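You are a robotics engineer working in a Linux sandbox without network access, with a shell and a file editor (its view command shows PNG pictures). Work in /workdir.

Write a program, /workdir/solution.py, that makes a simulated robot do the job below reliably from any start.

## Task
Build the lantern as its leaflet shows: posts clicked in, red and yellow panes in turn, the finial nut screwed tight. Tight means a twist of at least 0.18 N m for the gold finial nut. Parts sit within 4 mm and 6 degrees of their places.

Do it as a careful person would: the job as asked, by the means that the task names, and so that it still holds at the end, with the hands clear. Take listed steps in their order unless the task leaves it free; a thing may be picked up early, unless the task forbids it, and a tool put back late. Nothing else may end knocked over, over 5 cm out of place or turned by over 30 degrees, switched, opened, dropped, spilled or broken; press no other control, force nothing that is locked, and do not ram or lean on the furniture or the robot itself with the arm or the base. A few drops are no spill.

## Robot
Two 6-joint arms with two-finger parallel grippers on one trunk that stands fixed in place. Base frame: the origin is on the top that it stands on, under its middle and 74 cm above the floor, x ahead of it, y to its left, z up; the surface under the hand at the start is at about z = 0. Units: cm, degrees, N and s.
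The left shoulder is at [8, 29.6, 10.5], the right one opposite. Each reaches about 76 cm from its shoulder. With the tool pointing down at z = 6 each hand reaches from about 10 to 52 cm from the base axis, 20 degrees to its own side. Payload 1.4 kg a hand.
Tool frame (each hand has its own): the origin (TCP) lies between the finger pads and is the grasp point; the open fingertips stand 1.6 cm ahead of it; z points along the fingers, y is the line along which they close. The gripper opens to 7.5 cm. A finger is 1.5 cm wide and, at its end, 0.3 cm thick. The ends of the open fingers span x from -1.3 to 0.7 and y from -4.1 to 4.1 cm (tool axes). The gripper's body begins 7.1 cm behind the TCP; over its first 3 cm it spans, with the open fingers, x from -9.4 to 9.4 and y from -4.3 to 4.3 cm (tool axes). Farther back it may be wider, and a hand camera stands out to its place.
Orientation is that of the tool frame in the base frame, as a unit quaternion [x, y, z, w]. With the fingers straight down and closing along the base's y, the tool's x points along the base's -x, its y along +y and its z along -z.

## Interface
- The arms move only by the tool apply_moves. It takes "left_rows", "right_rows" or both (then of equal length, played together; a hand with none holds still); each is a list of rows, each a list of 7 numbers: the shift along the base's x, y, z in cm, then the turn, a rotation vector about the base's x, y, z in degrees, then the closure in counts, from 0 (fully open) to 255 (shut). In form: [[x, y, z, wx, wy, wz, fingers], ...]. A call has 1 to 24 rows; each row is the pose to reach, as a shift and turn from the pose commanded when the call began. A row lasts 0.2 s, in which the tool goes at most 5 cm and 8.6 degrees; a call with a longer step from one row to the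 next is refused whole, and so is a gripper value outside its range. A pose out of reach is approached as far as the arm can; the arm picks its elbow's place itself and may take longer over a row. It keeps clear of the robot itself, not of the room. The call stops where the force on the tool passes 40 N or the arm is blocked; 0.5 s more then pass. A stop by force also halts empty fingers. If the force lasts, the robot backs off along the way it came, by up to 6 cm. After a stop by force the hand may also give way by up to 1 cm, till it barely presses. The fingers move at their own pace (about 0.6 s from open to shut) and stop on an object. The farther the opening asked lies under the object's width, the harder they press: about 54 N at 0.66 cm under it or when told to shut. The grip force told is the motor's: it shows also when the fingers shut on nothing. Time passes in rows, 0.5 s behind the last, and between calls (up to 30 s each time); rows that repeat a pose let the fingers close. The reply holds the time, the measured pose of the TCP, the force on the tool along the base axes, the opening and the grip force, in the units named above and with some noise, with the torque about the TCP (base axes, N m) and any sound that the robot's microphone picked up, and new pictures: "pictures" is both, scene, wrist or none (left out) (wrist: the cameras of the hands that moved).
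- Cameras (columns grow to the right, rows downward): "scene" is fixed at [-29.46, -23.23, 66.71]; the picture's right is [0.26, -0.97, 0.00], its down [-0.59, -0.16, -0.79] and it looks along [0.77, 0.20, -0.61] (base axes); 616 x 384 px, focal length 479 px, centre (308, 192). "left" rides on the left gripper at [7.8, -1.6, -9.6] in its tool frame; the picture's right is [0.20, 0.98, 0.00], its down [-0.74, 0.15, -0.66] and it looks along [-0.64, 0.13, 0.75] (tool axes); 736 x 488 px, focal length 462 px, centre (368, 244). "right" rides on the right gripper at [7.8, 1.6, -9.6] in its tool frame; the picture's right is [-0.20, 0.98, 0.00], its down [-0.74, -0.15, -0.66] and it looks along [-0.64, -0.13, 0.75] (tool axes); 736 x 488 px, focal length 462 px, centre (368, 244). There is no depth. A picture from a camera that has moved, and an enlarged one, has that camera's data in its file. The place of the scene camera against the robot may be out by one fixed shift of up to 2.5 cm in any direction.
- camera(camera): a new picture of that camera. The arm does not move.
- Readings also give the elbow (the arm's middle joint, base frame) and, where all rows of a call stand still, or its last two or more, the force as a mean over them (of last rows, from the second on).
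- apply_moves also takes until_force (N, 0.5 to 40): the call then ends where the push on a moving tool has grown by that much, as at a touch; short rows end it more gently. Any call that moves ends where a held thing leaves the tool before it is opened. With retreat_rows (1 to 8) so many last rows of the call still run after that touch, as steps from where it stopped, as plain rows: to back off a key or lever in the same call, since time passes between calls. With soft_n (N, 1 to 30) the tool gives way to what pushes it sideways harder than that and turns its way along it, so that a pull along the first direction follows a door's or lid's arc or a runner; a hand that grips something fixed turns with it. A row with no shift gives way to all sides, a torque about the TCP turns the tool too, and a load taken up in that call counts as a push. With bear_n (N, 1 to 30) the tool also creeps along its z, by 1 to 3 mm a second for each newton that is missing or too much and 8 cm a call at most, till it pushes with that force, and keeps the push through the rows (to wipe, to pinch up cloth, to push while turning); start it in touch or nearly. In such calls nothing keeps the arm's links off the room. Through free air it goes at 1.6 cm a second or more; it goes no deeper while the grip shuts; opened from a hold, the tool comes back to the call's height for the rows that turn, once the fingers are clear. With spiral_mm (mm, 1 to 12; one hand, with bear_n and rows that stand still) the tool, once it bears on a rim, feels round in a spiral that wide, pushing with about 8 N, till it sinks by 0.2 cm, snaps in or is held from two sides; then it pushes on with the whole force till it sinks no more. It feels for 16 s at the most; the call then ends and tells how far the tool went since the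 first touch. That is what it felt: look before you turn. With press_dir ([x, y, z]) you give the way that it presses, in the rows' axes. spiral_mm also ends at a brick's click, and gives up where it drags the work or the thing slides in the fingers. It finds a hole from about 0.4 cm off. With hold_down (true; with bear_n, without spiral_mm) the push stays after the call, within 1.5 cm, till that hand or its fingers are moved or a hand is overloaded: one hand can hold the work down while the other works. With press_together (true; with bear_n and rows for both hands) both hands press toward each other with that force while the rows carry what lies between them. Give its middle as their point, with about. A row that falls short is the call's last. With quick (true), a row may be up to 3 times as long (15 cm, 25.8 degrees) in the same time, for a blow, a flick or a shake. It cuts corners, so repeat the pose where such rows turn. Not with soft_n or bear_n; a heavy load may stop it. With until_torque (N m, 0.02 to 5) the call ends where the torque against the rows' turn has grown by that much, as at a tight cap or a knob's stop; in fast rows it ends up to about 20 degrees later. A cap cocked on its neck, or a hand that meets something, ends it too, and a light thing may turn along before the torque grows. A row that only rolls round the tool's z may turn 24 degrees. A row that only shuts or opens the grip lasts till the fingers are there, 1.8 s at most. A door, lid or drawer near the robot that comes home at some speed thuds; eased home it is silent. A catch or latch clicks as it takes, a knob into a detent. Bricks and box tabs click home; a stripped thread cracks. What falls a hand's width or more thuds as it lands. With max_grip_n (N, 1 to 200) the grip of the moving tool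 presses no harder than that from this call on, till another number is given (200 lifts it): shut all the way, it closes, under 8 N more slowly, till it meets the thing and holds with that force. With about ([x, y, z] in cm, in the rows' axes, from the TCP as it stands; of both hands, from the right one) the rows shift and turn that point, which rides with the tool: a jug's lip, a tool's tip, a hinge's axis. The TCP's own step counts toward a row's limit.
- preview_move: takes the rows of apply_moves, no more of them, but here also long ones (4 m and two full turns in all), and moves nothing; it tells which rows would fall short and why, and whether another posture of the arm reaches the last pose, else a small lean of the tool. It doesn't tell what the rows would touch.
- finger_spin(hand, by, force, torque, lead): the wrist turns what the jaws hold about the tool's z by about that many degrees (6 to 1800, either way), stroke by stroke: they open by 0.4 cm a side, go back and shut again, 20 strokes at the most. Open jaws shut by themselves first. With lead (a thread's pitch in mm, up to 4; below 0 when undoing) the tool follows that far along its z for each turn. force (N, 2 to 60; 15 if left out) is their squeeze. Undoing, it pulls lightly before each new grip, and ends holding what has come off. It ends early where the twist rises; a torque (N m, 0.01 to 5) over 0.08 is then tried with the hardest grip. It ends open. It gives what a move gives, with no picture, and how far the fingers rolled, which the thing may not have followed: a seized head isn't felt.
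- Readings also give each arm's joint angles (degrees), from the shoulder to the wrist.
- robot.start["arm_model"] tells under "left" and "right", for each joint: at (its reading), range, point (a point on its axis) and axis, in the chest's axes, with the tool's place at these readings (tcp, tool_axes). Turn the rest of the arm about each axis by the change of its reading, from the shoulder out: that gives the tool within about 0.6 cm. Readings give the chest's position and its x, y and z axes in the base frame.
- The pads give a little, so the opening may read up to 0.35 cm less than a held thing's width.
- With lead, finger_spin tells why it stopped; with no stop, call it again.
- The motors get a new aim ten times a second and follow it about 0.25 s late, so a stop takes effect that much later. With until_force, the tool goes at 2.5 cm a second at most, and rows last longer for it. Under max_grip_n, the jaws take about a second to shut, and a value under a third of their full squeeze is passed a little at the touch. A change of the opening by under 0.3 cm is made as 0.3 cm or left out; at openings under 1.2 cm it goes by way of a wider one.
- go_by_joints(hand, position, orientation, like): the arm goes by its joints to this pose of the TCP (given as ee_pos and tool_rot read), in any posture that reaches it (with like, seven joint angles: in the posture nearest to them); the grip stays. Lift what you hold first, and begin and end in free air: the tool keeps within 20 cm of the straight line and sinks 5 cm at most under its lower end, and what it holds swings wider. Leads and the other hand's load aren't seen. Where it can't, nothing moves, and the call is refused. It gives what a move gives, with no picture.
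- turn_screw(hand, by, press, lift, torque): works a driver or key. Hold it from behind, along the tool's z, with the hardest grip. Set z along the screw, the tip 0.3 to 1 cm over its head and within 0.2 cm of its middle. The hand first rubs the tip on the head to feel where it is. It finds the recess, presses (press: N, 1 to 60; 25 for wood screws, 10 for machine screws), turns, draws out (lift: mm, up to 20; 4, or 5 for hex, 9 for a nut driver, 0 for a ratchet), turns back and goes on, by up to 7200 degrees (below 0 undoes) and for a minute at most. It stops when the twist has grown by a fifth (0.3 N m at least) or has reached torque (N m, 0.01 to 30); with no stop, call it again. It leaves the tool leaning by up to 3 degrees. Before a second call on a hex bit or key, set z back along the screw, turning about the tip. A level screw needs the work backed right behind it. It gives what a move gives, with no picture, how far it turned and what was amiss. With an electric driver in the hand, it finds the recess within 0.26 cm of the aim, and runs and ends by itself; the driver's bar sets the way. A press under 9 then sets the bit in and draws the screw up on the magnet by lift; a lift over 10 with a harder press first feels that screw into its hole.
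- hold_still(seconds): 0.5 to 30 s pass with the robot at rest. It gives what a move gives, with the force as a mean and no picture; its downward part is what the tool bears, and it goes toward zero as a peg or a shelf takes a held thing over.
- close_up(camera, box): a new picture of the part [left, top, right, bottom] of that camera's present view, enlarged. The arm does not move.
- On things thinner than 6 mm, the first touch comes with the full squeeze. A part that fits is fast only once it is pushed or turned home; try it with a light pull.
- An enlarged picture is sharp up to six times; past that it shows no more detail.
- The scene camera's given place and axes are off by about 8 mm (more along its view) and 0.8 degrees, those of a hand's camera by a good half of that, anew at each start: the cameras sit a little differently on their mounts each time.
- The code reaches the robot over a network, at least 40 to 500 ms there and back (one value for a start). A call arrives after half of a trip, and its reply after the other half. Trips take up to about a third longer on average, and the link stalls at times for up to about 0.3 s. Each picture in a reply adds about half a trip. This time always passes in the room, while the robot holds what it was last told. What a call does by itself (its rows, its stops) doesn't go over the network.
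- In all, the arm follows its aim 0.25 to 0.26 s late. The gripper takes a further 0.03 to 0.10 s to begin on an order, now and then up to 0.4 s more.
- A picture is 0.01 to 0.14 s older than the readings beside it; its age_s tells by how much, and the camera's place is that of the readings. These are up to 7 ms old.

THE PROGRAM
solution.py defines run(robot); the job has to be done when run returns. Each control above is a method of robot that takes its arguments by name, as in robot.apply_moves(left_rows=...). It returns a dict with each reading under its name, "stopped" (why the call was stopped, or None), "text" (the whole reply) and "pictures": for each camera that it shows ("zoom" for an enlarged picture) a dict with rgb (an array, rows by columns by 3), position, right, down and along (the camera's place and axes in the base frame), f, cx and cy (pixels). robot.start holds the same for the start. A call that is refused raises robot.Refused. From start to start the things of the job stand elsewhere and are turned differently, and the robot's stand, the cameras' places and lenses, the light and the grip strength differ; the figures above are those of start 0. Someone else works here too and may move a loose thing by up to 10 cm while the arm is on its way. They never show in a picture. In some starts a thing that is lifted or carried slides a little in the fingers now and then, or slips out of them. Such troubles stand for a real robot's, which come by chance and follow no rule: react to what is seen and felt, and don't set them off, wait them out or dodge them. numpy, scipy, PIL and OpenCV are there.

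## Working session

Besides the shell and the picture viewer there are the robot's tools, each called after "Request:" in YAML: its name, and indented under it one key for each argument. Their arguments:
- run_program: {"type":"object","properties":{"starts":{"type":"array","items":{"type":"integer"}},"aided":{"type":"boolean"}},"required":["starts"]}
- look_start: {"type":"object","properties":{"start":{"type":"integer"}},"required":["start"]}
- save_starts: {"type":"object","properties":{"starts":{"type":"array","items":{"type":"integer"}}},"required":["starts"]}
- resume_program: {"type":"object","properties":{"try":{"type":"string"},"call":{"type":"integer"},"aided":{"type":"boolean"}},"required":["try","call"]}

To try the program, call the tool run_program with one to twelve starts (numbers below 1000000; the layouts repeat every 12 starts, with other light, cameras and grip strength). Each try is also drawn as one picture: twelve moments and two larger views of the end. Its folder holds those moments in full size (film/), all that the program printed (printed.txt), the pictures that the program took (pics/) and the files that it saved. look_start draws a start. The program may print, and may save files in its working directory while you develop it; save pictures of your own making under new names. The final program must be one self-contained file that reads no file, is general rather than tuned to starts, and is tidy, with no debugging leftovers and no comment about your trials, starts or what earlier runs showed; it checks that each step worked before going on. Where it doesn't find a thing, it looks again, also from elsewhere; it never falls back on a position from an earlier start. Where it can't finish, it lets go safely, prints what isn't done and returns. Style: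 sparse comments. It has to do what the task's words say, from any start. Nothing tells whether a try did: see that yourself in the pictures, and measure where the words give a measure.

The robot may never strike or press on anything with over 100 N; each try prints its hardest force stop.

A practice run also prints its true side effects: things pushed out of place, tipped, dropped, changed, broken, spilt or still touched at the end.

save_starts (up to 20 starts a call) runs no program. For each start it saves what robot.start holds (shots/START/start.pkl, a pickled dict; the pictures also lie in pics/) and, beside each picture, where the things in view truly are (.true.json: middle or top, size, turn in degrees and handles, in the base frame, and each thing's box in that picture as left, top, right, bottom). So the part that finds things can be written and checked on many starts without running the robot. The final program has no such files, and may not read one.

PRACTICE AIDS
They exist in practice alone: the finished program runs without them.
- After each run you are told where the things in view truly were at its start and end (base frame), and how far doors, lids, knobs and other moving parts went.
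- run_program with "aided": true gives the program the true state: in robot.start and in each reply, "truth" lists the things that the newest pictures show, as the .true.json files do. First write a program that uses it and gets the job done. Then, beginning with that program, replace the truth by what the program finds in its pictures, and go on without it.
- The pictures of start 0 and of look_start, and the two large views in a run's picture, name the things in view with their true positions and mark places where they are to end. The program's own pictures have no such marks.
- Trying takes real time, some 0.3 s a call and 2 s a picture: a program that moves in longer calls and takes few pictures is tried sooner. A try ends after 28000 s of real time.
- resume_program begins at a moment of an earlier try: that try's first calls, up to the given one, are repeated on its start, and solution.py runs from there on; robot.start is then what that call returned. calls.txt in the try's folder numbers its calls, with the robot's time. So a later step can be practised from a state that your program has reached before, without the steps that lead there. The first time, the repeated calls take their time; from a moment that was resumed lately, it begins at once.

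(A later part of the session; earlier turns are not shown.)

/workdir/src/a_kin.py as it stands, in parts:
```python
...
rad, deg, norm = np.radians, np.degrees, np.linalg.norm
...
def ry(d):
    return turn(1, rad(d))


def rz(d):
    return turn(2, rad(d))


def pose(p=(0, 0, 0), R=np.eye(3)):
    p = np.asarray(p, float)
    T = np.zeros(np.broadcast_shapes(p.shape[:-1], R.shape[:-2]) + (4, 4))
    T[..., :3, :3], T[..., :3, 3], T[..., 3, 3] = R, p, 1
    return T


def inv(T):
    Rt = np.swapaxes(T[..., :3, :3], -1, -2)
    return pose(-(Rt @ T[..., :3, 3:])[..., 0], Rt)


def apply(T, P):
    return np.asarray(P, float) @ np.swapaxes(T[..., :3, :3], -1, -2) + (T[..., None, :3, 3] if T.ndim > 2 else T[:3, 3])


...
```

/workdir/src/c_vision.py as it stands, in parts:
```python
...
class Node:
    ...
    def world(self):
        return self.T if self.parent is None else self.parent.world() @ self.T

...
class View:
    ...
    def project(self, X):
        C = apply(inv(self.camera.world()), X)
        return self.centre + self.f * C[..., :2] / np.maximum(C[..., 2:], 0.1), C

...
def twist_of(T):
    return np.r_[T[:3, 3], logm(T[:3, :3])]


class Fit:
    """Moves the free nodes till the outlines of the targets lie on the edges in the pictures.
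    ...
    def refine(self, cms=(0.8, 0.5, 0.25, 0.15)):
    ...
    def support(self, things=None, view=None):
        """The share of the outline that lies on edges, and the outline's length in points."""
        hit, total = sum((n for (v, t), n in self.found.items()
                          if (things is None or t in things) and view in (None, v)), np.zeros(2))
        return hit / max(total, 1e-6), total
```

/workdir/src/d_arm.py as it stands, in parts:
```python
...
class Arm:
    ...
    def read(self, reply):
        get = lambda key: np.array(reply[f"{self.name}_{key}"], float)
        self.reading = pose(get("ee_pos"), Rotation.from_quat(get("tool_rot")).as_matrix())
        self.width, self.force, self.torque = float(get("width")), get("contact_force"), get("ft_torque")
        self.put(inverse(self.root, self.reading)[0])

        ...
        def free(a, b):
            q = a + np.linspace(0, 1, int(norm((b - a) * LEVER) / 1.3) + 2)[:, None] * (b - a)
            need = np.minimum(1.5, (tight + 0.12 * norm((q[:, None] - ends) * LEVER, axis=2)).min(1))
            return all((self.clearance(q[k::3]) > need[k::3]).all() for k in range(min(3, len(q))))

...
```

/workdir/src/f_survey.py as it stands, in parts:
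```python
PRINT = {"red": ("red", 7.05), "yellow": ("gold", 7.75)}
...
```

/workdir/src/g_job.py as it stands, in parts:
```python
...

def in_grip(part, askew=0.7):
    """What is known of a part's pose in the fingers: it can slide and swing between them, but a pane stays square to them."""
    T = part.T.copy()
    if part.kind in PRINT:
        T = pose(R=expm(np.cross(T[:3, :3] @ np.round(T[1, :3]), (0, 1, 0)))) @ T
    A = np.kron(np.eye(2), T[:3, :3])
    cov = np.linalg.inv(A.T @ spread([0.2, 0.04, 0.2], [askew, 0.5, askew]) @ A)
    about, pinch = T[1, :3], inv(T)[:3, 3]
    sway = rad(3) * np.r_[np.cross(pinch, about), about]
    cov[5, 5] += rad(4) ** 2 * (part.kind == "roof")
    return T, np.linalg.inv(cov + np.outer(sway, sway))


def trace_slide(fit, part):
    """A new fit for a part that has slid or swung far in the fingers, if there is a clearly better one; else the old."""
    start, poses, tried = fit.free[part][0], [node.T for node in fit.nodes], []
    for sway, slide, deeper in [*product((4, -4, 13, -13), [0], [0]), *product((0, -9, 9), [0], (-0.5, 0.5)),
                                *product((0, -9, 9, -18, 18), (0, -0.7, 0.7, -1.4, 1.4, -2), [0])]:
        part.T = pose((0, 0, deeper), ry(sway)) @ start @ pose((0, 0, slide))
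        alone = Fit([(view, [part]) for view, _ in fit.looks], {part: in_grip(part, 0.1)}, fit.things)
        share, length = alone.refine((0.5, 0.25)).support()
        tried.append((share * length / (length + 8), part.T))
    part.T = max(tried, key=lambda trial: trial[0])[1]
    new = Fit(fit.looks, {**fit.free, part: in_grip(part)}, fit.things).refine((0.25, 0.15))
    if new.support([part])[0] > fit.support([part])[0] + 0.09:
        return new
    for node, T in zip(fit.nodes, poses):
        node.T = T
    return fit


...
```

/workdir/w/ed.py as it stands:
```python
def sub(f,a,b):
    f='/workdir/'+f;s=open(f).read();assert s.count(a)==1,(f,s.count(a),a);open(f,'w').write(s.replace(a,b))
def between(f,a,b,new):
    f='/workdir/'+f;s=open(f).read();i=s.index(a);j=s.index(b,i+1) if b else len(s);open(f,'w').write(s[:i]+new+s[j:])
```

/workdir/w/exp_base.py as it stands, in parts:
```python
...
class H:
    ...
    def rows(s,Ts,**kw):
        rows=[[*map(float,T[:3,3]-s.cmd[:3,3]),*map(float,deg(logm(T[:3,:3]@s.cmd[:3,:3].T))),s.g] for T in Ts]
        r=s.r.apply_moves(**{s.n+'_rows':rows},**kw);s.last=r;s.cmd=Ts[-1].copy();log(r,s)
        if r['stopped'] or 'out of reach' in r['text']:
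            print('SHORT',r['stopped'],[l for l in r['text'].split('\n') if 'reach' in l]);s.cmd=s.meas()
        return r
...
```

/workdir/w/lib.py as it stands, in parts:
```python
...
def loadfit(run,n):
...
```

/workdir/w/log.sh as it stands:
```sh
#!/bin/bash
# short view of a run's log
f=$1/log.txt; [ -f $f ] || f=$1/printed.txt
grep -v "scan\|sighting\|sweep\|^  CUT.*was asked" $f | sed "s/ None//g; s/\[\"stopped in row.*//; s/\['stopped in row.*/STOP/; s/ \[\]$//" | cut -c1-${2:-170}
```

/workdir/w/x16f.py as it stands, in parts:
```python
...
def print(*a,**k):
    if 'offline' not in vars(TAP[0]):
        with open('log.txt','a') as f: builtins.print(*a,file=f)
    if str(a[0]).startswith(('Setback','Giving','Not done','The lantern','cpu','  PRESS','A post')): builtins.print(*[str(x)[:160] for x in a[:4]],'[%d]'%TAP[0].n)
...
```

```bash
cd /workdir && cat w/t92.py && sed -n 262,284p src/g_job.py && cat src/c_vision.py
```

```text
import sys
sys.path.insert(0,'w')
exec(open('w/lib.py').read())
run=sys.argv[1];tiles=[]
for n in map(int,sys.argv[2:]):
    fit,_=loadfit(run,n)
    held=[t for t in fit.looks[0][1] if t.parent is not None and t.parent.kind=='palm'][0];fit.free[held]=in_grip(held)
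    fit.refine([0.5,0.25,0.15]);a=fit.support([held])[0];T=held.T
    fit=trace_slide(fit,held)
    print(n,round(a,2),round(fit.support([held])[0],2),(held.T-T)[:3,3].round(2),np.round(apart(T,held.T),2))
    row=[]
    for v,_ in (fit.looks[-1],):
        im=np.uint8(255*(np.clip(v.rgb,0,255)/255)**.7).copy()
        for P in (np.array([(-2.53,s,0),(2.53,s,0),(2.53,s,9.1),(-2.53,s,9.1)]) for s in (-.195,.195)):
            cv2.polylines(im,[np.round(v.project(apply(held.world(),P))[0]).astype(np.int32)],True,(0,255,0),1)
        tiles.append(cv2.resize(im,(736,488))[:,220:520])
Image.fromarray(np.hstack(tiles)).save('/tmp/m.png')
        if seat.holder and TURNS[part.kind] > 6:
            wanted = wanted @ pose(R=rz(heading((inv(wanted) @ now)[:3, 0])))
        return lambda d=(0, 0, 0): shifted(seat.node.world() @ wanted @ inv(part.T), d)

    def sight(self, arm, holder, cm):
        """Both hands look at the held part and at where it is to go."""
        fit = self.fix([arm, self.room.other(arm)], holder, cm)
        if fit.support([arm.held])[0] < 0.4:
            raise Trouble(f"the {arm.held.kind} is not seen well in the fingers")

    def hover(self, plan, goal, aside=(0, 0)):
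        """Brings the part just over the mouth of its seat, or a little aside of it; gives the goal so shifted."""
        arm, over = plan.arm, plan.seat.shifts()[-1]
        for _ in range(4):
            arm.settle(goal(over), 0.1, 2)
            before = arm.hand.place - goal(over)[:3, 3]
            self.sight(arm, plan.seat.holder, 0.5)
            print("  miss", np.round(apart(arm.hand.T, goal(over)), 2), true_of(self, arm.held), true_of(self, plan.seat.holder))  #D
            if norm(arm.hand.place - goal(over)[:3, 3] - before) < 0.25 and apart(arm.hand.T, goal(over))[1] < 2:
                break
        aside = rz(heading(arm.hand.place - self.room.other(arm).camera.place))[:, :2] @ aside
        arm.steady(goal(over + aside))
        return lambda d=(0, 0, 0): goal(aside + d)


# ------------------------------------------------------------------ vision

def spread(cm, degrees):
    """Information matrix of a pose with these standard deviations."""
    return np.diag(1 / np.r_[np.ones(3) * cm, rad(np.ones(3) * degrees)] ** 2)


class Node:
    """A frame with an estimated pose T in its parent, and perhaps a shape."""

    def __init__(self, kind, T, parent=None):
        self.kind, self.T, self.parent = kind, np.array(T, float), parent
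        self.rest = self.T.copy()

    @property
    def pieces(self):
        return RING[round(self.axis[2])] if self.kind == "ring" else SHAPE.get(self.kind, [])

    def world(self):
        return self.T if self.parent is None else self.parent.world() @ self.T

    def chain(self):
        return [self] + (self.parent.chain() if self.parent else [])

    def attach(self, parent):
        T = self.world()
        self.parent, self.T = parent, T if parent is None else inv(parent.world()) @ T

    @property
    def place(self):
        return self.world()[:3, 3]

    @property
    def axis(self):
        return self.world()[:3, 2]


def tone(rgb):
    """Brightness, redness and yellowness on a log scale, where a colour cast is only an offset."""
    v = np.log(np.asarray(rgb, np.float32) + 12)
    return v @ np.array([(0.2, 1, 0), (0.2, -1, 0.7), (0.2, 0, -0.7)], np.float32)


def camera_pose(picture):
    axes = np.array([picture["right"], picture["down"], picture["along"]], float).T
    return pose(picture["position"], Rotation.from_matrix(axes).as_matrix())


class View:
    """A picture and the node of the camera that took it."""

    def __init__(self, picture, camera):
        self.camera, self.f = camera, picture["f"]
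        self.centre = np.array([picture["cx"], picture["cy"]]) - 0.5
        self.rgb = cv2.GaussianBlur(np.asarray(picture["rgb"], np.float32), (0, 0), 0.7)
        self.size = np.array(self.rgb.shape[1::-1])
        self.open = np.ones(self.rgb.shape[:2], np.uint8)

    def project(self, X):
        C = apply(inv(self.camera.world()), X)
        return self.centre + self.f * C[..., :2] / np.maximum(C[..., 2:], 0.1), C

    def rays(self, uv):
        d = np.concatenate([(uv - self.centre) / self.f, np.ones(np.shape(uv)[:-1] + (1,))], -1)
        return unit(d @ self.camera.world()[:3, :3].T)

    def inside(self, uv, margin=3):
        return ((uv > margin) & (uv < self.size - 1 - margin)).all(-1)

    def shows(self, uv, C):
        return self.inside(uv) & (C[..., 2] > 3) & (sample(self.open, uv) > 0.5)


def sample(image, uv):
    uv = np.asarray(uv, np.float32)
    if not uv.size:
        return np.zeros(uv.shape[:-1] + image.shape[2:], np.float32)
    flat = np.clip(uv.reshape(len(uv), -1, 2), -9, 9999)
    return cv2.remap(image, flat, None, cv2.INTER_LINEAR, borderMode=cv2.BORDER_REPLICATE).reshape(uv.shape[:-1] + image.shape[2:])


def cast(eye, rays, things):
    """For each ray the distance, material and index of the first thing it meets."""
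    far = np.where(rays[:, 2] < -0.01, -eye[2] / np.minimum(rays[:, 2], -0.01) + 1.5, 1e3)
    material, who = np.full(len(rays), MATERIAL["table"]), np.full(len(rays), -1)
    for k, thing in enumerate(things):
        T = thing.world()
        o, d = (eye - T[:3, 3]) @ T[:3, :3], rays @ T[:3, :3]
        for piece in thing.pieces:
            to = piece.centre - o
            along = d @ to
            near = np.flatnonzero((to @ to - along ** 2 < piece.radius ** 2) & (along > -piece.radius))
            if not len(near):
                continue
            slope = d[near] @ piece.planes[:, :3].T
            t = -(piece.planes[:, :3] @ o + piece.planes[:, 3]) / np.where(np.abs(slope) < 1e-9, 1e-9, slope)
            enter, leave = np.where(slope < 0, t, -1e9).max(1), np.where(slope >= 0, t, 1e9).min(1)
            met = (enter < leave) & (enter > 0.5)
            enter = enter - 0.5 * piece.mark
            met &= enter < far[near]
            i = near[met]
            far[i], material[i], who[i] = enter[met], piece.material, k
    return far, material, who


class Outline:
    """Points along the visible outlines of some things in a view, with the contrast expected at each."""

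    def __init__(self, view, targets, things, gap=5.0):
        self.view, self.targets = view, targets
        eye = view.camera.place
        rows = []
        for k, thing in enumerate(targets):
            T = thing.world()
            o = (eye - T[:3, 3]) @ T[:3, :3]
            for piece in thing.pieces:
                if piece.quiet:
                    continue
                A, B = piece.points[piece.ends[:, 0]], piece.points[piece.ends[:, 1]]
                rim = np.flatnonzero(((o - A) * piece.n1).sum(1) * ((o - A) * piece.n2).sum(1) < 0)
                A, B = A[rim], B[rim]
                sight = (A + B) / 2 - o
                out = np.cross(B - A, sight)
                length = norm(out, axis=1) / (sight ** 2).sum(1) * view.f
                out = unit(out) * np.sign((out * (piece.n1 + piece.n2)[rim]).sum(1))[:, None]
                count = np.where(length < 1.5, 0, np.clip(np.round(length / gap), 1, 150)).astype(int)
                e = np.repeat(np.arange(len(rim)), count)
                s = (np.arange(len(e)) - np.repeat(np.cumsum(count) - count, count) + 0.5) / count[e]
                rows.append(np.c_[A[e] + s[:, None] * (B - A)[e], out[e] @ T[:3, :3].T, np.full(len(e), k),
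                                  np.full(len(e), piece.material), np.minimum(length[e] / count[e] / gap, 1)])
        rows = np.concatenate(rows)
        self.local, self.who = rows[:, :3], rows[:, 6].astype(int)
        uv, C = view.project(self.points())
        n = unit((rows[:, 3:6] @ view.camera.world()[:3, :3])[:, :2])
        ok = np.flatnonzero(view.shows(uv, C))
        depth, own = norm(C[ok], axis=1), rows[ok, 7].astype(int)
        step = max(1.5, view.f / 600)
        far, material, _ = cast(eye, view.rays(np.concatenate([uv[ok] + s * step * n[ok] for s in (-0.7, 1, 2.5)])), things)
        far, material = far.reshape(3, -1), material.reshape(3, -1)
        contrast = TONE[own] - TONE[material[1]]
        seen = (material[0] == own) & (far[0] > depth - 6) & (far[1] > depth - 0.6) & (material[2] == material[1])
        seen &= (material[1] != MATERIAL["unknown"]) & (norm(contrast, axis=1) > 0.08)
        ok = ok[seen]
        self.local, self.who, self.normal, self.weight = self.local[ok], self.who[ok], n[ok], rows[ok, 8]
        self.contrast = contrast[seen]
        self.uv, self.depth = uv[ok], C[ok, 2]

    def points(self):
        T = np.array([t.world() for t in self.targets])[self.who]
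        return np.einsum("nij,nj->ni", T[:, :3, :3], self.local) + T[:, :3, 3]

    def strength(self, step):
        """How well a step in tone, from outside to inside, matches the expected one: 0 to 1."""
        size = norm(self.contrast, axis=1)[:, None]
        along = np.einsum("nkc,nc->nk", step, self.contrast) / size
        return np.clip(along / (0.45 * size), 0, 1) * np.clip(along / (norm(step, axis=2) + 1e-6), 0, 1) ** 2, along

    def search(self, reach, keep=3):
        """Offsets along the normal of the best few edges near each point, and their strengths."""
        s = np.arange(-reach - 5, reach + 6)
        tangent = self.normal[:, ::-1] * (1, -1)
        at = self.uv[:, None] + s[:, None] * self.normal[:, None]
        rgb = sum(sample(self.view.rgb, at + t * tangent[:, None]) for t in (-1.2, 0, 1.2)) / 3
        shade = tone(rgb)
        value, along = self.strength(shade[:, :-4] - shade[:, 4:])
        peak = np.zeros_like(value)
        peak[:, 1:-1] = (along[:, 1:-1] >= along[:, :-2]) & (along[:, 1:-1] > along[:, 2:])
        value = (value + 0.02 * np.clip(along, 0, 2)) * peak * self.view.inside(at[:, 2:-2], 1)
        value[:, :3] = value[:, -3:] = 0
        best = np.argsort(-value, 1)[:, :keep]
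        value = np.take_along_axis(value, best, 1)
        row = np.arange(len(best))[:, None, None]
        window = rgb[row, np.clip(best[..., None] + 2 + np.arange(-3, 4), 0, len(s) - 1)]
        jump = window[:, :, :2].mean(2) - window[:, :, -2:].mean(2)
        rise = np.einsum("nkwc,nkc->nkw", window[:, :, :-1] - window[:, :, 1:], jump)
        rise = np.clip(rise - 0.3 * rise.max(2, keepdims=True), 0, None) + 1e-6
        return s[best + 2] + rise @ (np.arange(6) - 2.5) / rise.sum(2), np.where(value > 0.15, value, 0)

    def best_shift(self, reach, pick=None):
        """The shift of the picture, up to reach pixels, that fits the outline best."""
        k = max(1, int(reach / 14))
        small = cv2.GaussianBlur(tone(self.view.rgb), (0, 0), 0.9 * k)
        s = np.arange(-reach, reach + 1, 1.5 * k)
        shifts = np.stack(np.meshgrid(s, s), -1).reshape(-1, 2)
        at, n = self.uv[:, None] + shifts, 1.8 * k * self.normal[:, None]
        value = self.strength(sample(small, at - n) - sample(small, at + n))[0]
        score = self.weight @ np.where(self.view.inside(at), value, 0.25) / self.weight.sum()
        i = np.argmax(score - 0.06 * (shifts ** 2).sum(1) / reach ** 2)
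        return shifts[i], score[i]


def twist_of(T):
    return np.r_[T[:3, 3], logm(T[:3, :3])]


class Fit:
    """Moves the free nodes till the outlines of the targets lie on the edges in the pictures.

    looks: (view, targets) pairs. free: for each node its expected pose and the information on it.
    things: all that may hide the targets or lie behind them.
    """

    def __init__(self, looks, free, things=None):
        self.looks, self.free, self.things = looks, free, things
        self.nodes = list(free)

    def outlines(self, gap):
        found = [Outline(view, targets, self.things or targets, gap) for view, targets in self.looks if targets]
        return [o for o in found if len(o.uv)]

    def slopes(self, o, normal):
        """Pixel positions, and how their offsets along the normal change with each free node."""
        X = o.points()
        uv, C = o.view.project(X)
        g = np.c_[normal, -(normal * C[:, :2]).sum(1) / C[:, 2]] * (o.view.f / C[:, 2:]) @ o.view.camera.world()[:3, :3].T
        J = np.zeros((len(X), len(self.nodes), 6))
        cameras = o.view.camera.chain()
        for i, node in enumerate(self.nodes):
            sign = np.array([node in t.chain() for t in o.targets], float)[o.who] - (node in cameras)
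            if sign.any():
                T = node.world()
                J[:, i] = sign[:, None] * np.c_[g @ T[:3, :3], np.cross(X - T[:3, 3], g) @ T[:3, :3]]
        return uv, J.reshape(len(X), -1)

    def step(self, terms):
        n = 6 * len(self.nodes)
        H, b = np.zeros((n, n)), np.zeros(n)
        for i, node in enumerate(self.nodes):
            T0, info = self.free[node]
            s = slice(6 * i, 6 * i + 6)
            D = inv(T0) @ node.T
            A = np.eye(6)
            A[:3, :3] = D[:3, :3]
            A[3:, 3:] = expm(logm(D[:3, :3]) / 2)
            H[s, s], b[s] = A.T @ info @ A, -A.T @ info @ twist_of(D)
        for J, miss, w in terms:
            H += J.T @ (J * w[:, None])
            b += J.T @ (w * miss)
        for node, d in zip(self.nodes, np.linalg.solve(H, b).reshape(-1, 6)):
            node.T = node.T @ pose(d[:3], expm(d[3:]))

    def share(self, o):
        """Weights such that a long outline does not count as endless evidence."""
        total = np.bincount(o.who, o.weight, len(o.targets))
        most = np.array([120 if t.kind == "base" else 40 for t in o.targets])
        return o.weight * np.minimum(1, most / np.maximum(total, 1))[o.who]

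    def rough(self, cm):
        """Slides each view's outlines as a whole onto the picture."""
        jobs = [(o, o.uv + o.best_shift(np.clip(cm * o.view.f / np.median(o.depth), 8, 200))[0])
                for o in self.outlines(10.0)]
        for _ in range(3):
            terms = []
            for o, goal in jobs:
                for axis in np.eye(2):
                    uv, J = self.slopes(o, np.tile(axis, (len(goal), 1)))
                    terms.append((J, (goal - uv) @ axis, self.share(o) / (o.view.f / 15) ** 2))
            self.step(terms)
        return self

    def refine(self, cms=(0.8, 0.5, 0.25, 0.15)):
        for cm in cms:
            jobs = []
            for o in self.outlines(7.0 if cm > 0.3 else 5.0):
                scale = o.view.f / o.depth
                reach = int(np.clip(cm * np.median(scale), 4, 60))
                offset, value = o.search(reach)
                jobs.append((o, offset + (o.uv * o.normal).sum(1)[:, None], value, reach, np.hypot(0.5, 0.02 * scale)))
            for shrink in (0.6, 0.4, 0.3, 0.2):
                terms = []
                for o, goal, value, reach, noise in jobs:
                    uv, J = self.slopes(o, o.normal)
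                    miss = goal - (uv * o.normal).sum(1)[:, None]
                    width = np.maximum(shrink * reach, 1.5 * noise)[:, None]
                    like = value / (1 + (miss / width) ** 2) ** 2
                    k = np.argmax(like, 1)[:, None]
                    miss, like = np.take_along_axis(miss, k, 1)[:, 0], np.take_along_axis(like, k, 1)[:, 0]
                    terms.append((J, miss, self.share(o) * like * (1.5 / width[:, 0]) ** 2))
                self.step(terms)
        self.found = {}
        for o, goal, value, reach, noise in jobs:
            miss = goal - (o.view.project(o.points())[0] * o.normal).sum(1)[:, None]
            hit = ((np.abs(miss) < 2.5 * noise[:, None]) & (value > 0.25)).any(1)
            weight = o.weight * np.minimum(norm(o.contrast, axis=1) / 0.3, 1)
            for k, thing in enumerate(o.targets):
                self.found[o.view, thing] = np.array([weight[(o.who == k) & hit].sum(), weight[o.who == k].sum()])
        self.jobs = jobs
        return self

    def best_of(self, *methods):
        """Runs each method from the present poses, and keeps the result that the pictures support best."""
        start, tried = [node.T for node in self.nodes], []
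        for method in methods:
            for node, T in zip(self.nodes, start):
                node.T = T
            method()
            share, length = self.support()
            tried.append((share * length / (length + 8), [node.T for node in self.nodes], self.found, self.jobs))
        _, poses, self.found, self.jobs = max(tried, key=lambda trial: trial[0])
        for node, T in zip(self.nodes, poses):
            node.T = T

    def support(self, things=None, view=None):
        """The share of the outline that lies on edges, and the outline's length in points."""
        hit, total = sum((n for (v, t), n in self.found.items()
                          if (things is None or t in things) and view in (None, v)), np.zeros(2))
        return hit / max(total, 1e-6), total
```

```bash
cd /workdir && sed -n 1,110p src/e_plan.py && cat w/lib.py w/x.sh w/build.sh w/r.sh
```

```text
# ------------------------------------------------------ grasps and regrasps

class Hold:
    """One way to grip a part. Pinches: height on the part, offset across it, depth along the fingers, merit.

    use: "final" if it will do for the lantern, "stopover" if it won't, "fallen" if it is only for a part that lies about.
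    low: how far below the pinch the fingertips may feel for the table.
    """

    def __init__(self, pinches, width, opening, grip, leans=(-65, 65), headings=(0,), liked=10, rolls=(0,), use="final", low=0):
        self.width, self.opening, self.grip, self.use, self.low = width, opening, grip, use, low
        found = [(pose((x, 0, z), pointing(a, lean)) @ pose((0, 0, -depth), rz(roll)), merit - abs(lean - liked) / 15 - abs(roll) / 5)
                 for z, x, depth, merit in pinches for lean in range(leans[0], leans[1] + 1, 5) for a in headings for roll in rolls]
        self.poses, self.merit = (np.array(column) for column in zip(*found))
        self.height = pinches[0][0]


PANE_HOLDS = [Hold([(z, x, 0.4, merit - abs(x) / 2) for z, merit in ((8.1, 0), (8.7, -1.5)) for x in (-1.2, -0.6, 0, 0.6, 1.2)],
                   0.39, 2.4, 40),
              Hold([(7.9, 0, 0.3, 0)], 5.06, 6.8, 12, headings=(90,), use="stopover"),
              Hold([(z, 0, 1.6, z / 4 - 5) for z in (7.9, 6.2, 4.5, 2.9, 1.2)], 5.06, 6.8, 20, (-130, 130), (90,), use="fallen", low=0.2),
              Hold([(z, 0, 0.9, 0) for z in (7.9, 6.2, 4.5, 2.9, 1.2)], 5.06, 6.8, 20, (-150, 150), (90,), use="fallen"),
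              Hold([(z, x, 0.7, -1) for z, x in ((1, 0), (1, -1.7), (1, 1.7), (4.5, -1.7), (4.5, 1.7), (8.1, -1.7), (8.1, 1.7))],
                   0.39, 2, 40, (-180, 175), use="fallen")]
HOLDS = {"post": [Hold([(7.9, 0, 0.1, 0)], 1.35, 3.4, 200),
                  Hold([(z, 0, 1.15, -3 - abs(z - 6)) for z in (6, 7.9, 4, 2)], 1.3, 2.7, 200, (-150, 150), use="fallen", low=0.2)],
         "red": PANE_HOLDS, "yellow": PANE_HOLDS,
         "ring": [Hold([(3.2, 0, 0.7, 0), (3.7, 0, 0.9, -1)], 4, 6.4, 20),
                  Hold([(2.6, 0, 0.7, -3)], 4, 6.4, 20, (-140, 140), liked=0, use="fallen")],
         "roof": [Hold([(3.3, 0, 0.9, 0)], 3.7, 6, 200, headings=(0, 15, 30, 45))],
         "nut": [Hold([(0.9, 0, 1.2, 0), (1.1, 0, 1.1, -0.5)], 2.7, 4.6, 200, (10, 35), liked=20, low=0.6),
                 Hold([(0.9, 0, 1.2, 5)], 2.8, 5.2, 30, (-140, 140), liked=0, rolls=(-16, 0, 16), use="stopover")]}
TURNS = {"post": 36, "red": 2, "yellow": 2, "ring": 36, "roof": 6, "nut": 36}
FIRST_TURN, LIFTS = 60, pose([(0, 0, 1.5), (0, 0, 3)])
Plan = namedtuple("Plan", "score arm hold grasp pick place seat")


def alike(kind):
    """The turns about a part's axis that change nothing."""
    return pose(R=rz(np.arange(TURNS[kind]) * 360 / TURNS[kind]))


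def backed(T, cm):
    return T @ pose((0, 0, -cm))


def weakest(*scores):
    """A chain's score: near that of its weakest link, but the others count a little."""
    return 2 - 3 * np.logaddexp.reduce(-np.array(scores) / 3)


class Seat:
    """A place for a part, on a holder or on the table.

    way: shifts from there on the way in. mouth: how much higher the part rests if it misses.
    poses: the part's allowed poses in the seat's frame. settled: the pose that it takes once let go.
    turns: angles through which the hand has to turn the part there.
    """

    def __init__(self, kind, holder, T, way, mouth=0, poses=None, settled=None, turns=()):
        self.kind, self.holder, self.node = kind, holder, Node(None, T, holder)
        self.way, self.mouth, self.settled, self.turns = np.array(way, float), mouth, settled, turns
        self.part, self.loose = None, False
        self.poses = alike(kind) if poses is None else poses

    def takes(self, part):
        """Whether the seat is empty and made for such a part; a rack's slots take panes of either colour."""
        return not self.part and (part.kind == self.kind or part.kind == "yellow" and self.holder.kind == "pane rack")

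    def twin(self):
        """The same place, as a stopover."""
        return Seat(self.kind, self.holder, self.node.T, self.way, self.mouth)

    def shifts(self):
        return self.way @ self.holder.world()[:3, :3].T if self.holder else self.way

    def moves(self):
        return [*pose(self.shifts()), *(orbit(np.eye(4), self.node.place, a) for a in self.turns)]


def lantern_seats(base, arms):
    """The places of the parts, in the order of the leaflet. Slots near a shoulder come first, as they may need a stopover."""
    seats = [Seat("ring", base, pose((0, 0, DECK)), [(0, 0, 13.5), (0, 0, 12.2)], ROD_TOP - DECK)]
    seats += [Seat("post", base, pose(R=rz(a)) @ pose((CIRCLE, 0, 1.4)), [(0, 0, 3.2), (0, 0, 1.6)], 1.2)
              for a in range(0, 360, 60)]
    for kind, first in (("red", 30), ("yellow", 90)):
        slots = [Seat(kind, base, pose(R=rz(a)) @ pose((APOTHEM, 0, 1.1), rz(90)),
                      [rz(a) @ (2.6, 0, 2.5), (0, 0, 2.3), (0, 0, 1.9)], 1.5) for a in range(first, 360, 120)]
        seats += sorted(slots, key=lambda slot: min(norm(slot.node.place - arm.root) for arm in arms))
    return seats + [Seat("roof", base, pose((0, 0, ROOF_SEAT)), [(0, 0, 6.2), (0, 0, 4.6)], 3.65),
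                    Seat("nut", base, pose((0, 0, ROD_TOP - 0.3)), [(0, 0, 2.2), (0, 0, 0.9)], 0.3,
                         turns=(30, -30, -FIRST_TURN))]


def rack_seats(rack):
    if rack.kind == "post rack":
        return [Seat("post", rack, pose((x, y, 0.8)), [(0, 0, 3.2), (0, 0, 1.6)], 1.2) for x in (-3.5, 3.5) for y in (-7, 0, 7)]
    return [Seat("red", rack, pose((x, y, 0.5)), [(0, 0, 3.5), (0, 0, 1.9)], 1.5) for x, y in RACK_SLOTS]


class Planner:
    """Chooses arm and grasp, and where no single grasp will do, a place to set the part down in between."""

    def __init__(self, room, part):
        self.room, self.part = room, part
        self.holds = [hold for hold in HOLDS[part.kind] if hold.use != "fallen" or part.parent is None]

    def ease(self, arm, hold, T, moves):
import glob
exec(''.join(open(f).read() for f in sorted(glob.glob('/workdir/src/*.py'))))
exec(open('/workdir/w/dev.py').read());exec(open('/workdir/w/aid.py').read())
np.set_printoptions(suppress=True,precision=2,linewidth=180)
class Fake:
    class Refused(Exception): pass
    def __init__(s,start): s.start=start
def loadfit(run,n):
    k=pickle.load(open(f'{run}/k{n:04d}.pkl','rb'));P=sorted((f for f in glob.glob(run+'/pics/*.png') if '/000_' not in f),key=lambda f:int(f.split('/')[-1].split('_')[0]))
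    N=[Node(kind,T) for kind,T,_ in k['nodes']]
    for nd,(_,_,p) in zip(N,k['nodes']): nd.parent=None if p is None else N[p]
    looks=[]
    for (pos,f,i),c,T in k['looks']:
        p=loadpng(P[i-1]);assert norm(p['position']-pos)<.05,(p['position'],pos)
        looks.append((View(p,N[c]),[N[t] for t in T]))
    return Fit(looks,{N[i]:x for i,x in k['free'].items()},[N[i] for i in k['things']]),k['truth']
def loadjob(run,n):
    job=loads(open(f'{run}/s{n:04d}.pkl','rb').read(),None);job.room.whim=0;return job
def loadshots(job,run,a,b):
    out=[]
    for f in sorted(glob.glob(run+'/pics/*.png'),key=lambda f:int(f.split('/')[-1].split('_')[0])):
        n,name=f.split('/')[-1][:-4].split('_')
        if a<=int(n)<=b and name in HANDS:
            p=loadpng(f);arm=getattr(job.room,name);o=job.room.other(arm)
            for x in (arm,o): x.shift,x.skew,x.width=np.zeros(3),np.eye(3),0
            o.put(o.solve(o.parking())[0]);arm.put(inverse(arm.root,campose(p)@inv(arm.mount))[0]);out.append(Shot(p,arm));out[-1].name=n
    return out
#!/bin/bash
# build an experiment: src + aids + given files
cd /workdir; cat src/*.py w/aid.py "$@" > solution.py; python3 -m py_compile solution.py
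#!/bin/bash
# the final file: the sources without their debugging lines
cd /workdir; cat src/*.py | grep -v '#D$' > w/final.py; python3 -m py_compile w/final.py && python3 w/lint.py && cp w/final.py solution.py
#!/bin/bash
# r.sh RUN N [driver]: build for resume from checkpoint N of RUN
cd /workdir; python3 - <<P > w/state.py
import base64,zlib
print('STATE=',repr(base64.b64encode(zlib.compress(open('runs/$1/s%04d.pkl'%$2,'rb').read())).decode()));print('STATE_N=$2')
P
w/x.sh w/state.py ${3:-w/x6.py}
```

```bash
cd /workdir && python3 - <<'P'
import sys
sys.path.insert(0,'w')
from ed import *
sub('src/g_job.py','''def in_grip(part, askew=0.7):
    """What is known of a part's pose in the fingers: it can slide and swing between them, but a pane stays square to them."""
    T = part.T.copy()
    if part.kind in PRINT:
''','''def in_grip(part, askew=0.7, square=True):
    """What is known of a part's pose in the fingers: it can slide and swing between them, but a pane stays square to them."""
    T = part.T.copy()
    if square and part.kind in PRINT:
''')
sub('src/g_job.py','''    for sway, slide, deeper in [*product((4, -4, 13, -13), [0], [0]), *product((0, -9, 9), [0], (-0.5, 0.5)),
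                                *product((0, -9, 9, -18, 18), (0, -0.7, 0.7, -1.4, 1.4, -2), [0])]:
        part.T = pose((0, 0, deeper), ry(sway)) @ start @ pose((0, 0, slide))
        alone = Fit([(view, [part]) for view, _ in fit.looks], {part: in_grip(part, 0.1)}, fit.things)
''','''    trials = [*product((4, -4, 13, -13), [0], [0]), *product((0, -9, 9, -18, 18), (0, -0.7, 0.7, -1.4, 1.4, -2), [0])]
    if part.kind in PRINT and abs(start[1, 0]) > 0.7:  # held by its edges, a pane can also sit twisted
        trials += product((0, -4, 4, -9, 9), [0], (-5, 5, -10, 10, -15, 15))
    for sway, slide, twist in trials:
        part.T = pose(R=ry(sway)) @ start @ pose((0, 0, slide), rz(twist))
        alone = Fit([(view, [part]) for view, _ in fit.looks], {part: in_grip(part, 0.1, False)}, fit.things)
''')
sub('src/g_job.py','''{**fit.free, part: in_grip(part)}, fit.things).refine((0.25, 0.15))''','''{**fit.free, part: in_grip(part, square=False)}, fit.things).refine((0.25, 0.15))''')
P
time python3 w/t92.py runs/060_start11 916 964 1703 1719
```

```text
916 0.62 0.62 [0. 0. 0.] [0. 0.]
964 0.7 0.7 [0. 0. 0.] [0. 0.]
1703 0.6 1.0 [ 0.17 -0.04 -0.23] [0.29 8.32]
1719 0.54 0.97 [ 0.28 -0.06 -0.48] [ 0.56 14.32]
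real	0m6.736s
user	0m6.980s
sys	0m0.075s
```

```bash
cd /workdir && cat > w/t93.py <<'P'
import sys
sys.path.insert(0,'w')
exec(open('w/lib.py').read())
run=sys.argv[1]
for n in map(int,sys.argv[2:]):
    fit,tr=loadfit(run,n)
    part=[t for t in fit.looks[0][1] if t.parent is not None and t.parent.kind=='palm'][0];fit.free[part]=in_grip(part)
    start=fit.free[part][0]
    print(n,start.round(2))
    fit.refine([0.5,0.25,0.15]);print(fit.support([part]))
    tried=[]
    for sway,slide,twist,deep in product((0,-5,5,-10,10),(0,-.5,.5),(0,-5,5,-10,10,-15,15,-22,22),(0,-.4,.4)):
        part.T = pose((0,0,deep),R=ry(sway)) @ start @ pose((0, 0, slide), rz(twist))
        alone = Fit([(view, [part]) for view, _ in fit.looks], {part: in_grip(part, 0.1, False)}, fit.things)
        share, length = alone.refine((0.5, 0.25)).support()
        tried.append((round(share,2),round(length),sway,slide,twist,deep,twist_of(inv(start)@part.T)[:3].round(2),deg(twist_of(inv(start)@part.T)[3:]).round(1)))
    tried.sort(key=lambda t:-t[0]*t[1]/(t[1]+8))
    for t in tried[:6]: print(t)
P
time python3 w/t93.py runs/060_start11 916 964
```

```text
916 [[ 0.   -0.34 -0.94  6.29]
 [-1.   -0.    0.   -0.01]
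 [-0.    0.94 -0.34  3.66]
 [ 0.    0.    0.    1.  ]]
(0.623977803688806, 197.8508421594365)
(0.62, 188, -5, 0, 10, -0.4, array([ 0.03, -0.26,  0.26]), array([ 0.8, -0.1,  9.9]))
(0.61, 193, 0, 0, 10, -0.4, array([ 0.03, -0.29,  0.24]), array([ 0.8, -0.1,  9.8]))
(0.6, 198, 0, 0.5, 10, -0.4, array([ 0.02, -0.29,  0.25]), array([ 0.7, -0.1,  9.8]))
(0.6, 190, -5, -0.5, 10, -0.4, array([ 0.05, -0.27,  0.23]), array([ 0.9, -0.1,  9.9]))
(0.57, 193, -5, 0.5, 10, -0.4, array([ 0.02, -0.26,  0.36]), array([ 0.3, -0.1,  9.9]))
(0.56, 196, 0, 0.5, 10, 0, array([ 0.01, -0.26,  0.39]), array([ 0.2, -0. ,  9.9]))
964 [[-0.   -0.31 -0.95  6.17]
 [-1.    0.    0.   -0.11]
 [ 0.    0.95 -0.31  3.3 ]
 [ 0.    0.    0.    1.  ]]
(0.6977609082905447, 169.0227390440329)
(0.68, 137, 0, 0, 5, -0.4, array([-0.  , -0.37, -0.09]), array([-0.2,  0. ,  5.1]))
(0.58, 166, 0, -0.5, 5, -0.4, array([ 0.  , -0.37, -0.13]), array([-0.2,  0. ,  5.1]))
(0.58, 134, 5, -0.5, 5, 0, array([-0.01, -0.48, -0.91]), array([-2.4,  0.1,  5.1]))
(0.57, 160, 0, 0.5, 5, -0.4, array([-0.01, -0.43,  0.33]), array([-1.9,  0.1,  5.1]))
(0.56, 198, 0, 0.5, 5, 0, array([-0.  , -0.21,  0.28]), array([-0.4,  0. ,  5. ]))
(0.55, 198, 0, 0, 5, 0, array([-0.  , -0.22,  0.04]), array([-0.4,  0. ,  5.1]))
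real	0m15.840s
user	0m16.062s
sys	0m0.088s
```

View /tmp/m.png

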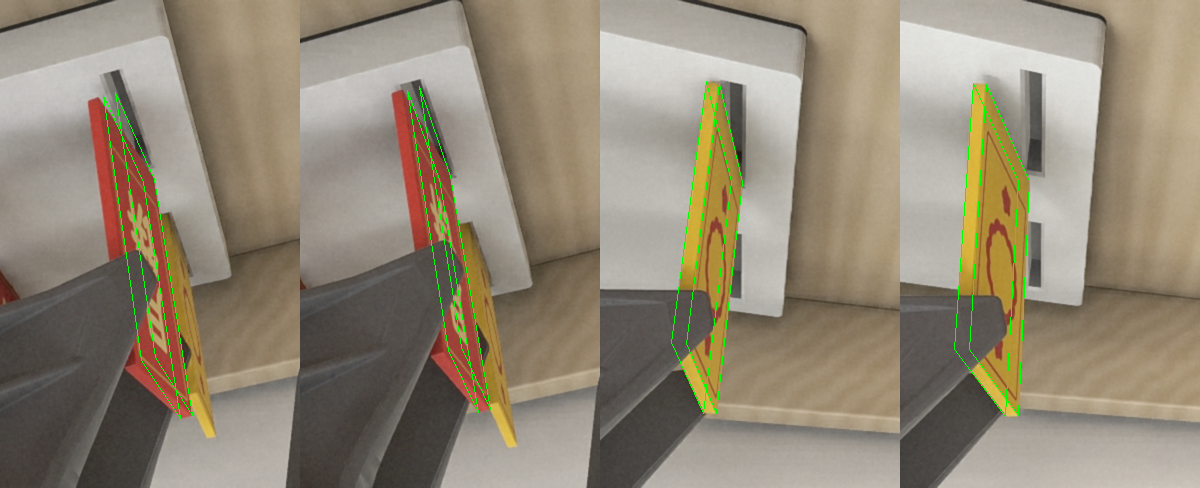

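```bash
cd /workdir && cat > w/t94.py <<'P'
import sys
sys.path.insert(0,'w')
exec(open('w/lib.py').read())
run=sys.argv[1];rows=[]
for n in map(int,sys.argv[2:]):
    fit,tr=loadfit(run,n)
    part=[t for t in fit.looks[0][1] if t.parent is not None and t.parent.kind=='palm'][0];fit.free[part]=in_grip(part)
    start=fit.free[part][0]
    fit.refine([0.5,0.25,0.15]);poses=[x.T for x in fit.nodes]
    tried=[]
    for sway,twist,deep in product((0,-5,5),(-5,5,-10,10,-15,15,-22,22),(0,-.4,.4)):
        for x,T in zip(fit.nodes,poses): x.T=T
        part.T = pose((0,0,deep),R=ry(sway)) @ start @ pose((0, 0, 0), rz(twist))
        alone = Fit([(view, [part]) for view, _ in fit.looks], {part: in_grip(part, 3, False)}, fit.things)
        share, length = alone.refine((0.5, 0.25,.15)).support()
        tried.append((round(share,2),round(length),sway,twist,deep,twist_of(inv(start)@part.T)[:3].round(2),deg(twist_of(inv(start)@part.T)[3:]).round(1),part.T))
    tried.sort(key=lambda t:-t[0]*t[1]/(t[1]+8))
    for t in tried[:6]: print(t[:-1])
    part.T=tried[0][-1];tiles=[]
    for v,_ in fit.looks:
        im=np.uint8(255*(np.clip(v.rgb,0,255)/255)**.7).copy()
        for P in (np.array([(-2.53,s,0),(2.53,s,0),(2.53,s,9.1),(-2.53,s,9.1)]) for s in (-.195,.195)):
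            cv2.polylines(im,[np.round(v.project(apply(part.world(),P))[0]).astype(np.int32)],True,(0,255,0),1)
        tiles.append(cv2.resize(im,(600,400)))
    rows.append(np.hstack(tiles))
Image.fromarray(np.vstack(rows)).save('/tmp/m.png')
P
time python3 w/t94.py runs/060_start11 916 964
```

```text
(0.96, 193, -5, 10, -0.4, array([-0.01, -0.33,  0.25]), array([0.3, 1.2, 8. ]))
(0.96, 192, 0, 5, -0.4, array([-0.01, -0.33,  0.25]), array([0.3, 1.2, 8. ]))
(0.95, 193, 0, 15, -0.4, array([-0.01, -0.33,  0.25]), array([0.3, 1.2, 8. ]))
(0.95, 193, -5, 15, -0.4, array([-0.01, -0.33,  0.25]), array([0.3, 1.2, 8. ]))
(0.95, 192, 0, 10, -0.4, array([-0.01, -0.33,  0.25]), array([0.3, 1.2, 8. ]))
(0.7, 184, -5, 5, -0.4, array([ 0.  , -0.08,  0.25]), array([1.3, 8.4, 2.2]))
(0.96, 191, 5, 5, 0, array([-0.02, -0.29, -0.03]), array([-0.1,  1. ,  7.2]))
(0.96, 190, 0, 5, 0, array([-0.02, -0.29, -0.03]), array([-0.1,  1. ,  7.2]))
(0.96, 190, 0, 10, 0, array([-0.02, -0.29, -0.04]), array([-0.1,  1. ,  7.2]))
(0.96, 189, 0, 5, -0.4, array([-0.02, -0.29, -0.03]), array([-0.2,  0.9,  7.2]))
(0.96, 189, 0, 10, -0.4, array([-0.02, -0.29, -0.03]), array([-0.1,  0.9,  7.2]))
(0.96, 189, 0, 15, -0.4, array([-0.02, -0.29, -0.03]), array([-0.1,  0.9,  7.2]))
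real	0m5.689s
user	0m5.982s
sys	0m0.040s
```

View /tmp/m.png

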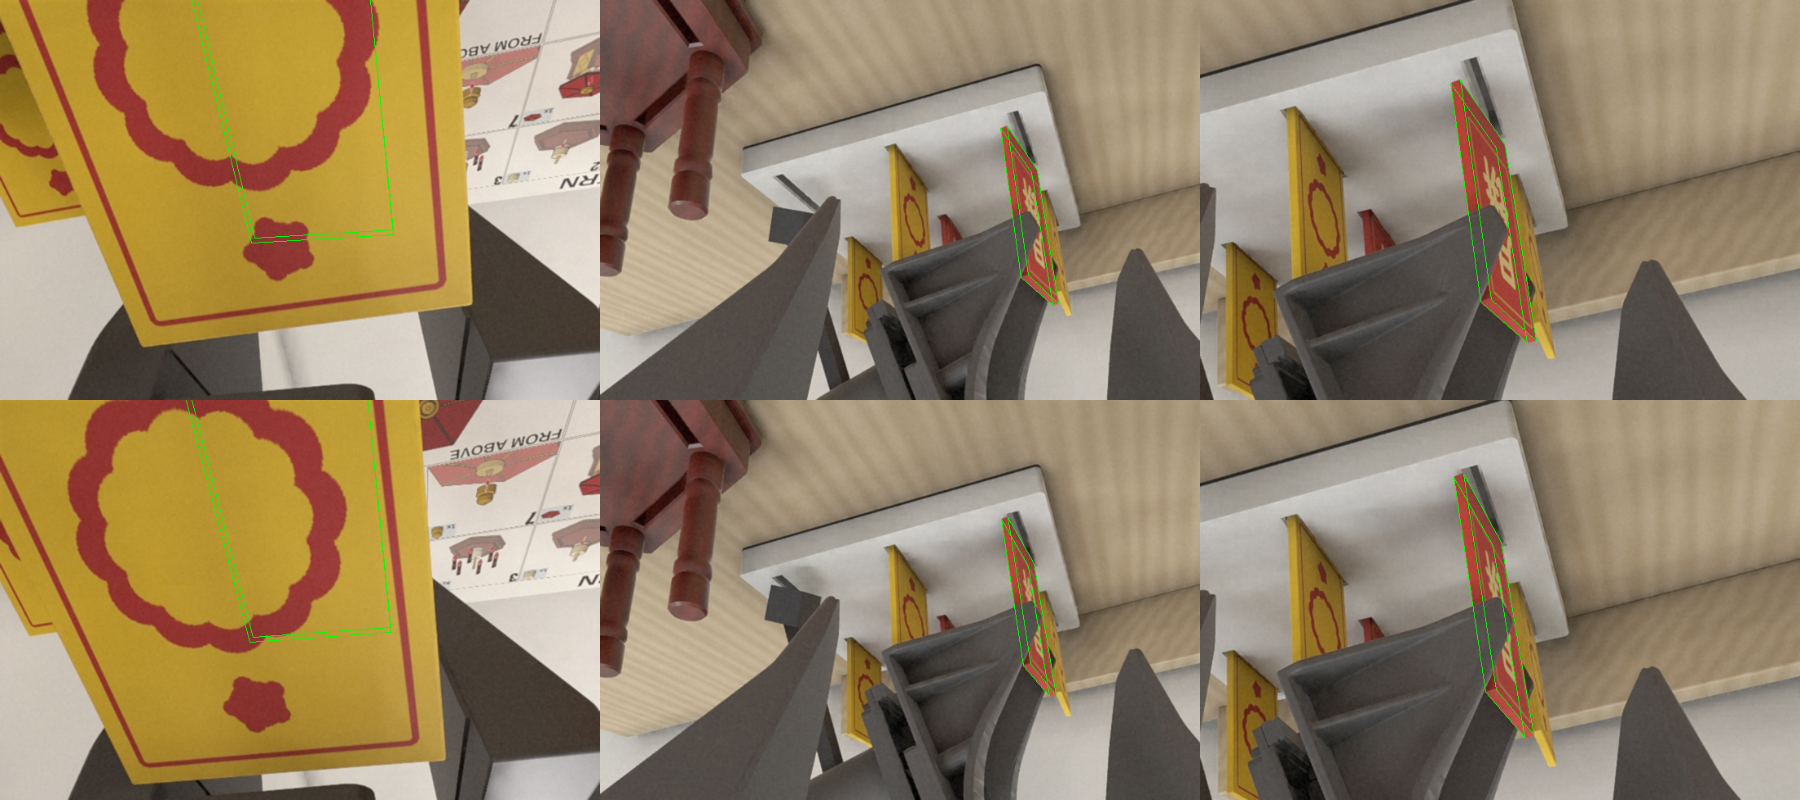

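```bash
cd /workdir && python3 - <<'P'
import sys
sys.path.insert(0,'w')
from ed import *
sub('src/g_job.py','product((0, -4, 4, -9, 9), [0], (-5, 5, -10, 10, -15, 15))','product((0, -4, 4, -9, 9), [0], (-5, 5, -10, 10, -15, 15))')
sub('src/g_job.py','{part: in_grip(part, 0.1, False)}','{part: in_grip(part, 3 if twist else 0.1, False)}')
P
time python3 w/t92.py runs/060_start11 916 964 1703 1719; w/log.sh runs/060_start11 200 | grep -n "does not go in\|Setback" | head -30
```

```text
916 0.62 0.62 [0. 0. 0.] [0. 0.]
964 0.7 0.96 [ 0.11  0.03 -0.26] [0.28 6.13]
1703 0.6 1.0 [ 0.17 -0.03 -0.22] [0.28 7.94]
1719 0.54 0.97 [ 0.28 -0.05 -0.48] [ 0.55 14.15]
115:Setback: test drop post
181:Setback: test drop red
306:Setback: the hand was stopped at the red
368:Setback: the hand was stopped at the red
518:Setback: the red does not go in
541:Setback: the red is not seen where it was
659:Setback: test drop yellow
742:Setback: the yellow slipped out of the fingers
833:Setback: the red does not go in
835:Setback: the yellow slipped out of the fingers
1007:Setback: no yellow is to be seen
1179:Setback: no yellow is to be seen
1351:Setback: no yellow is to be seen
1523:Setback: no yellow is to be seen
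1695:Setback: no yellow is to be seen
1867:Setback: no yellow is to be seen
2039:Setback: no yellow is to be seen
real	0m6.714s
user	0m7.079s
sys	0m0.097s
```

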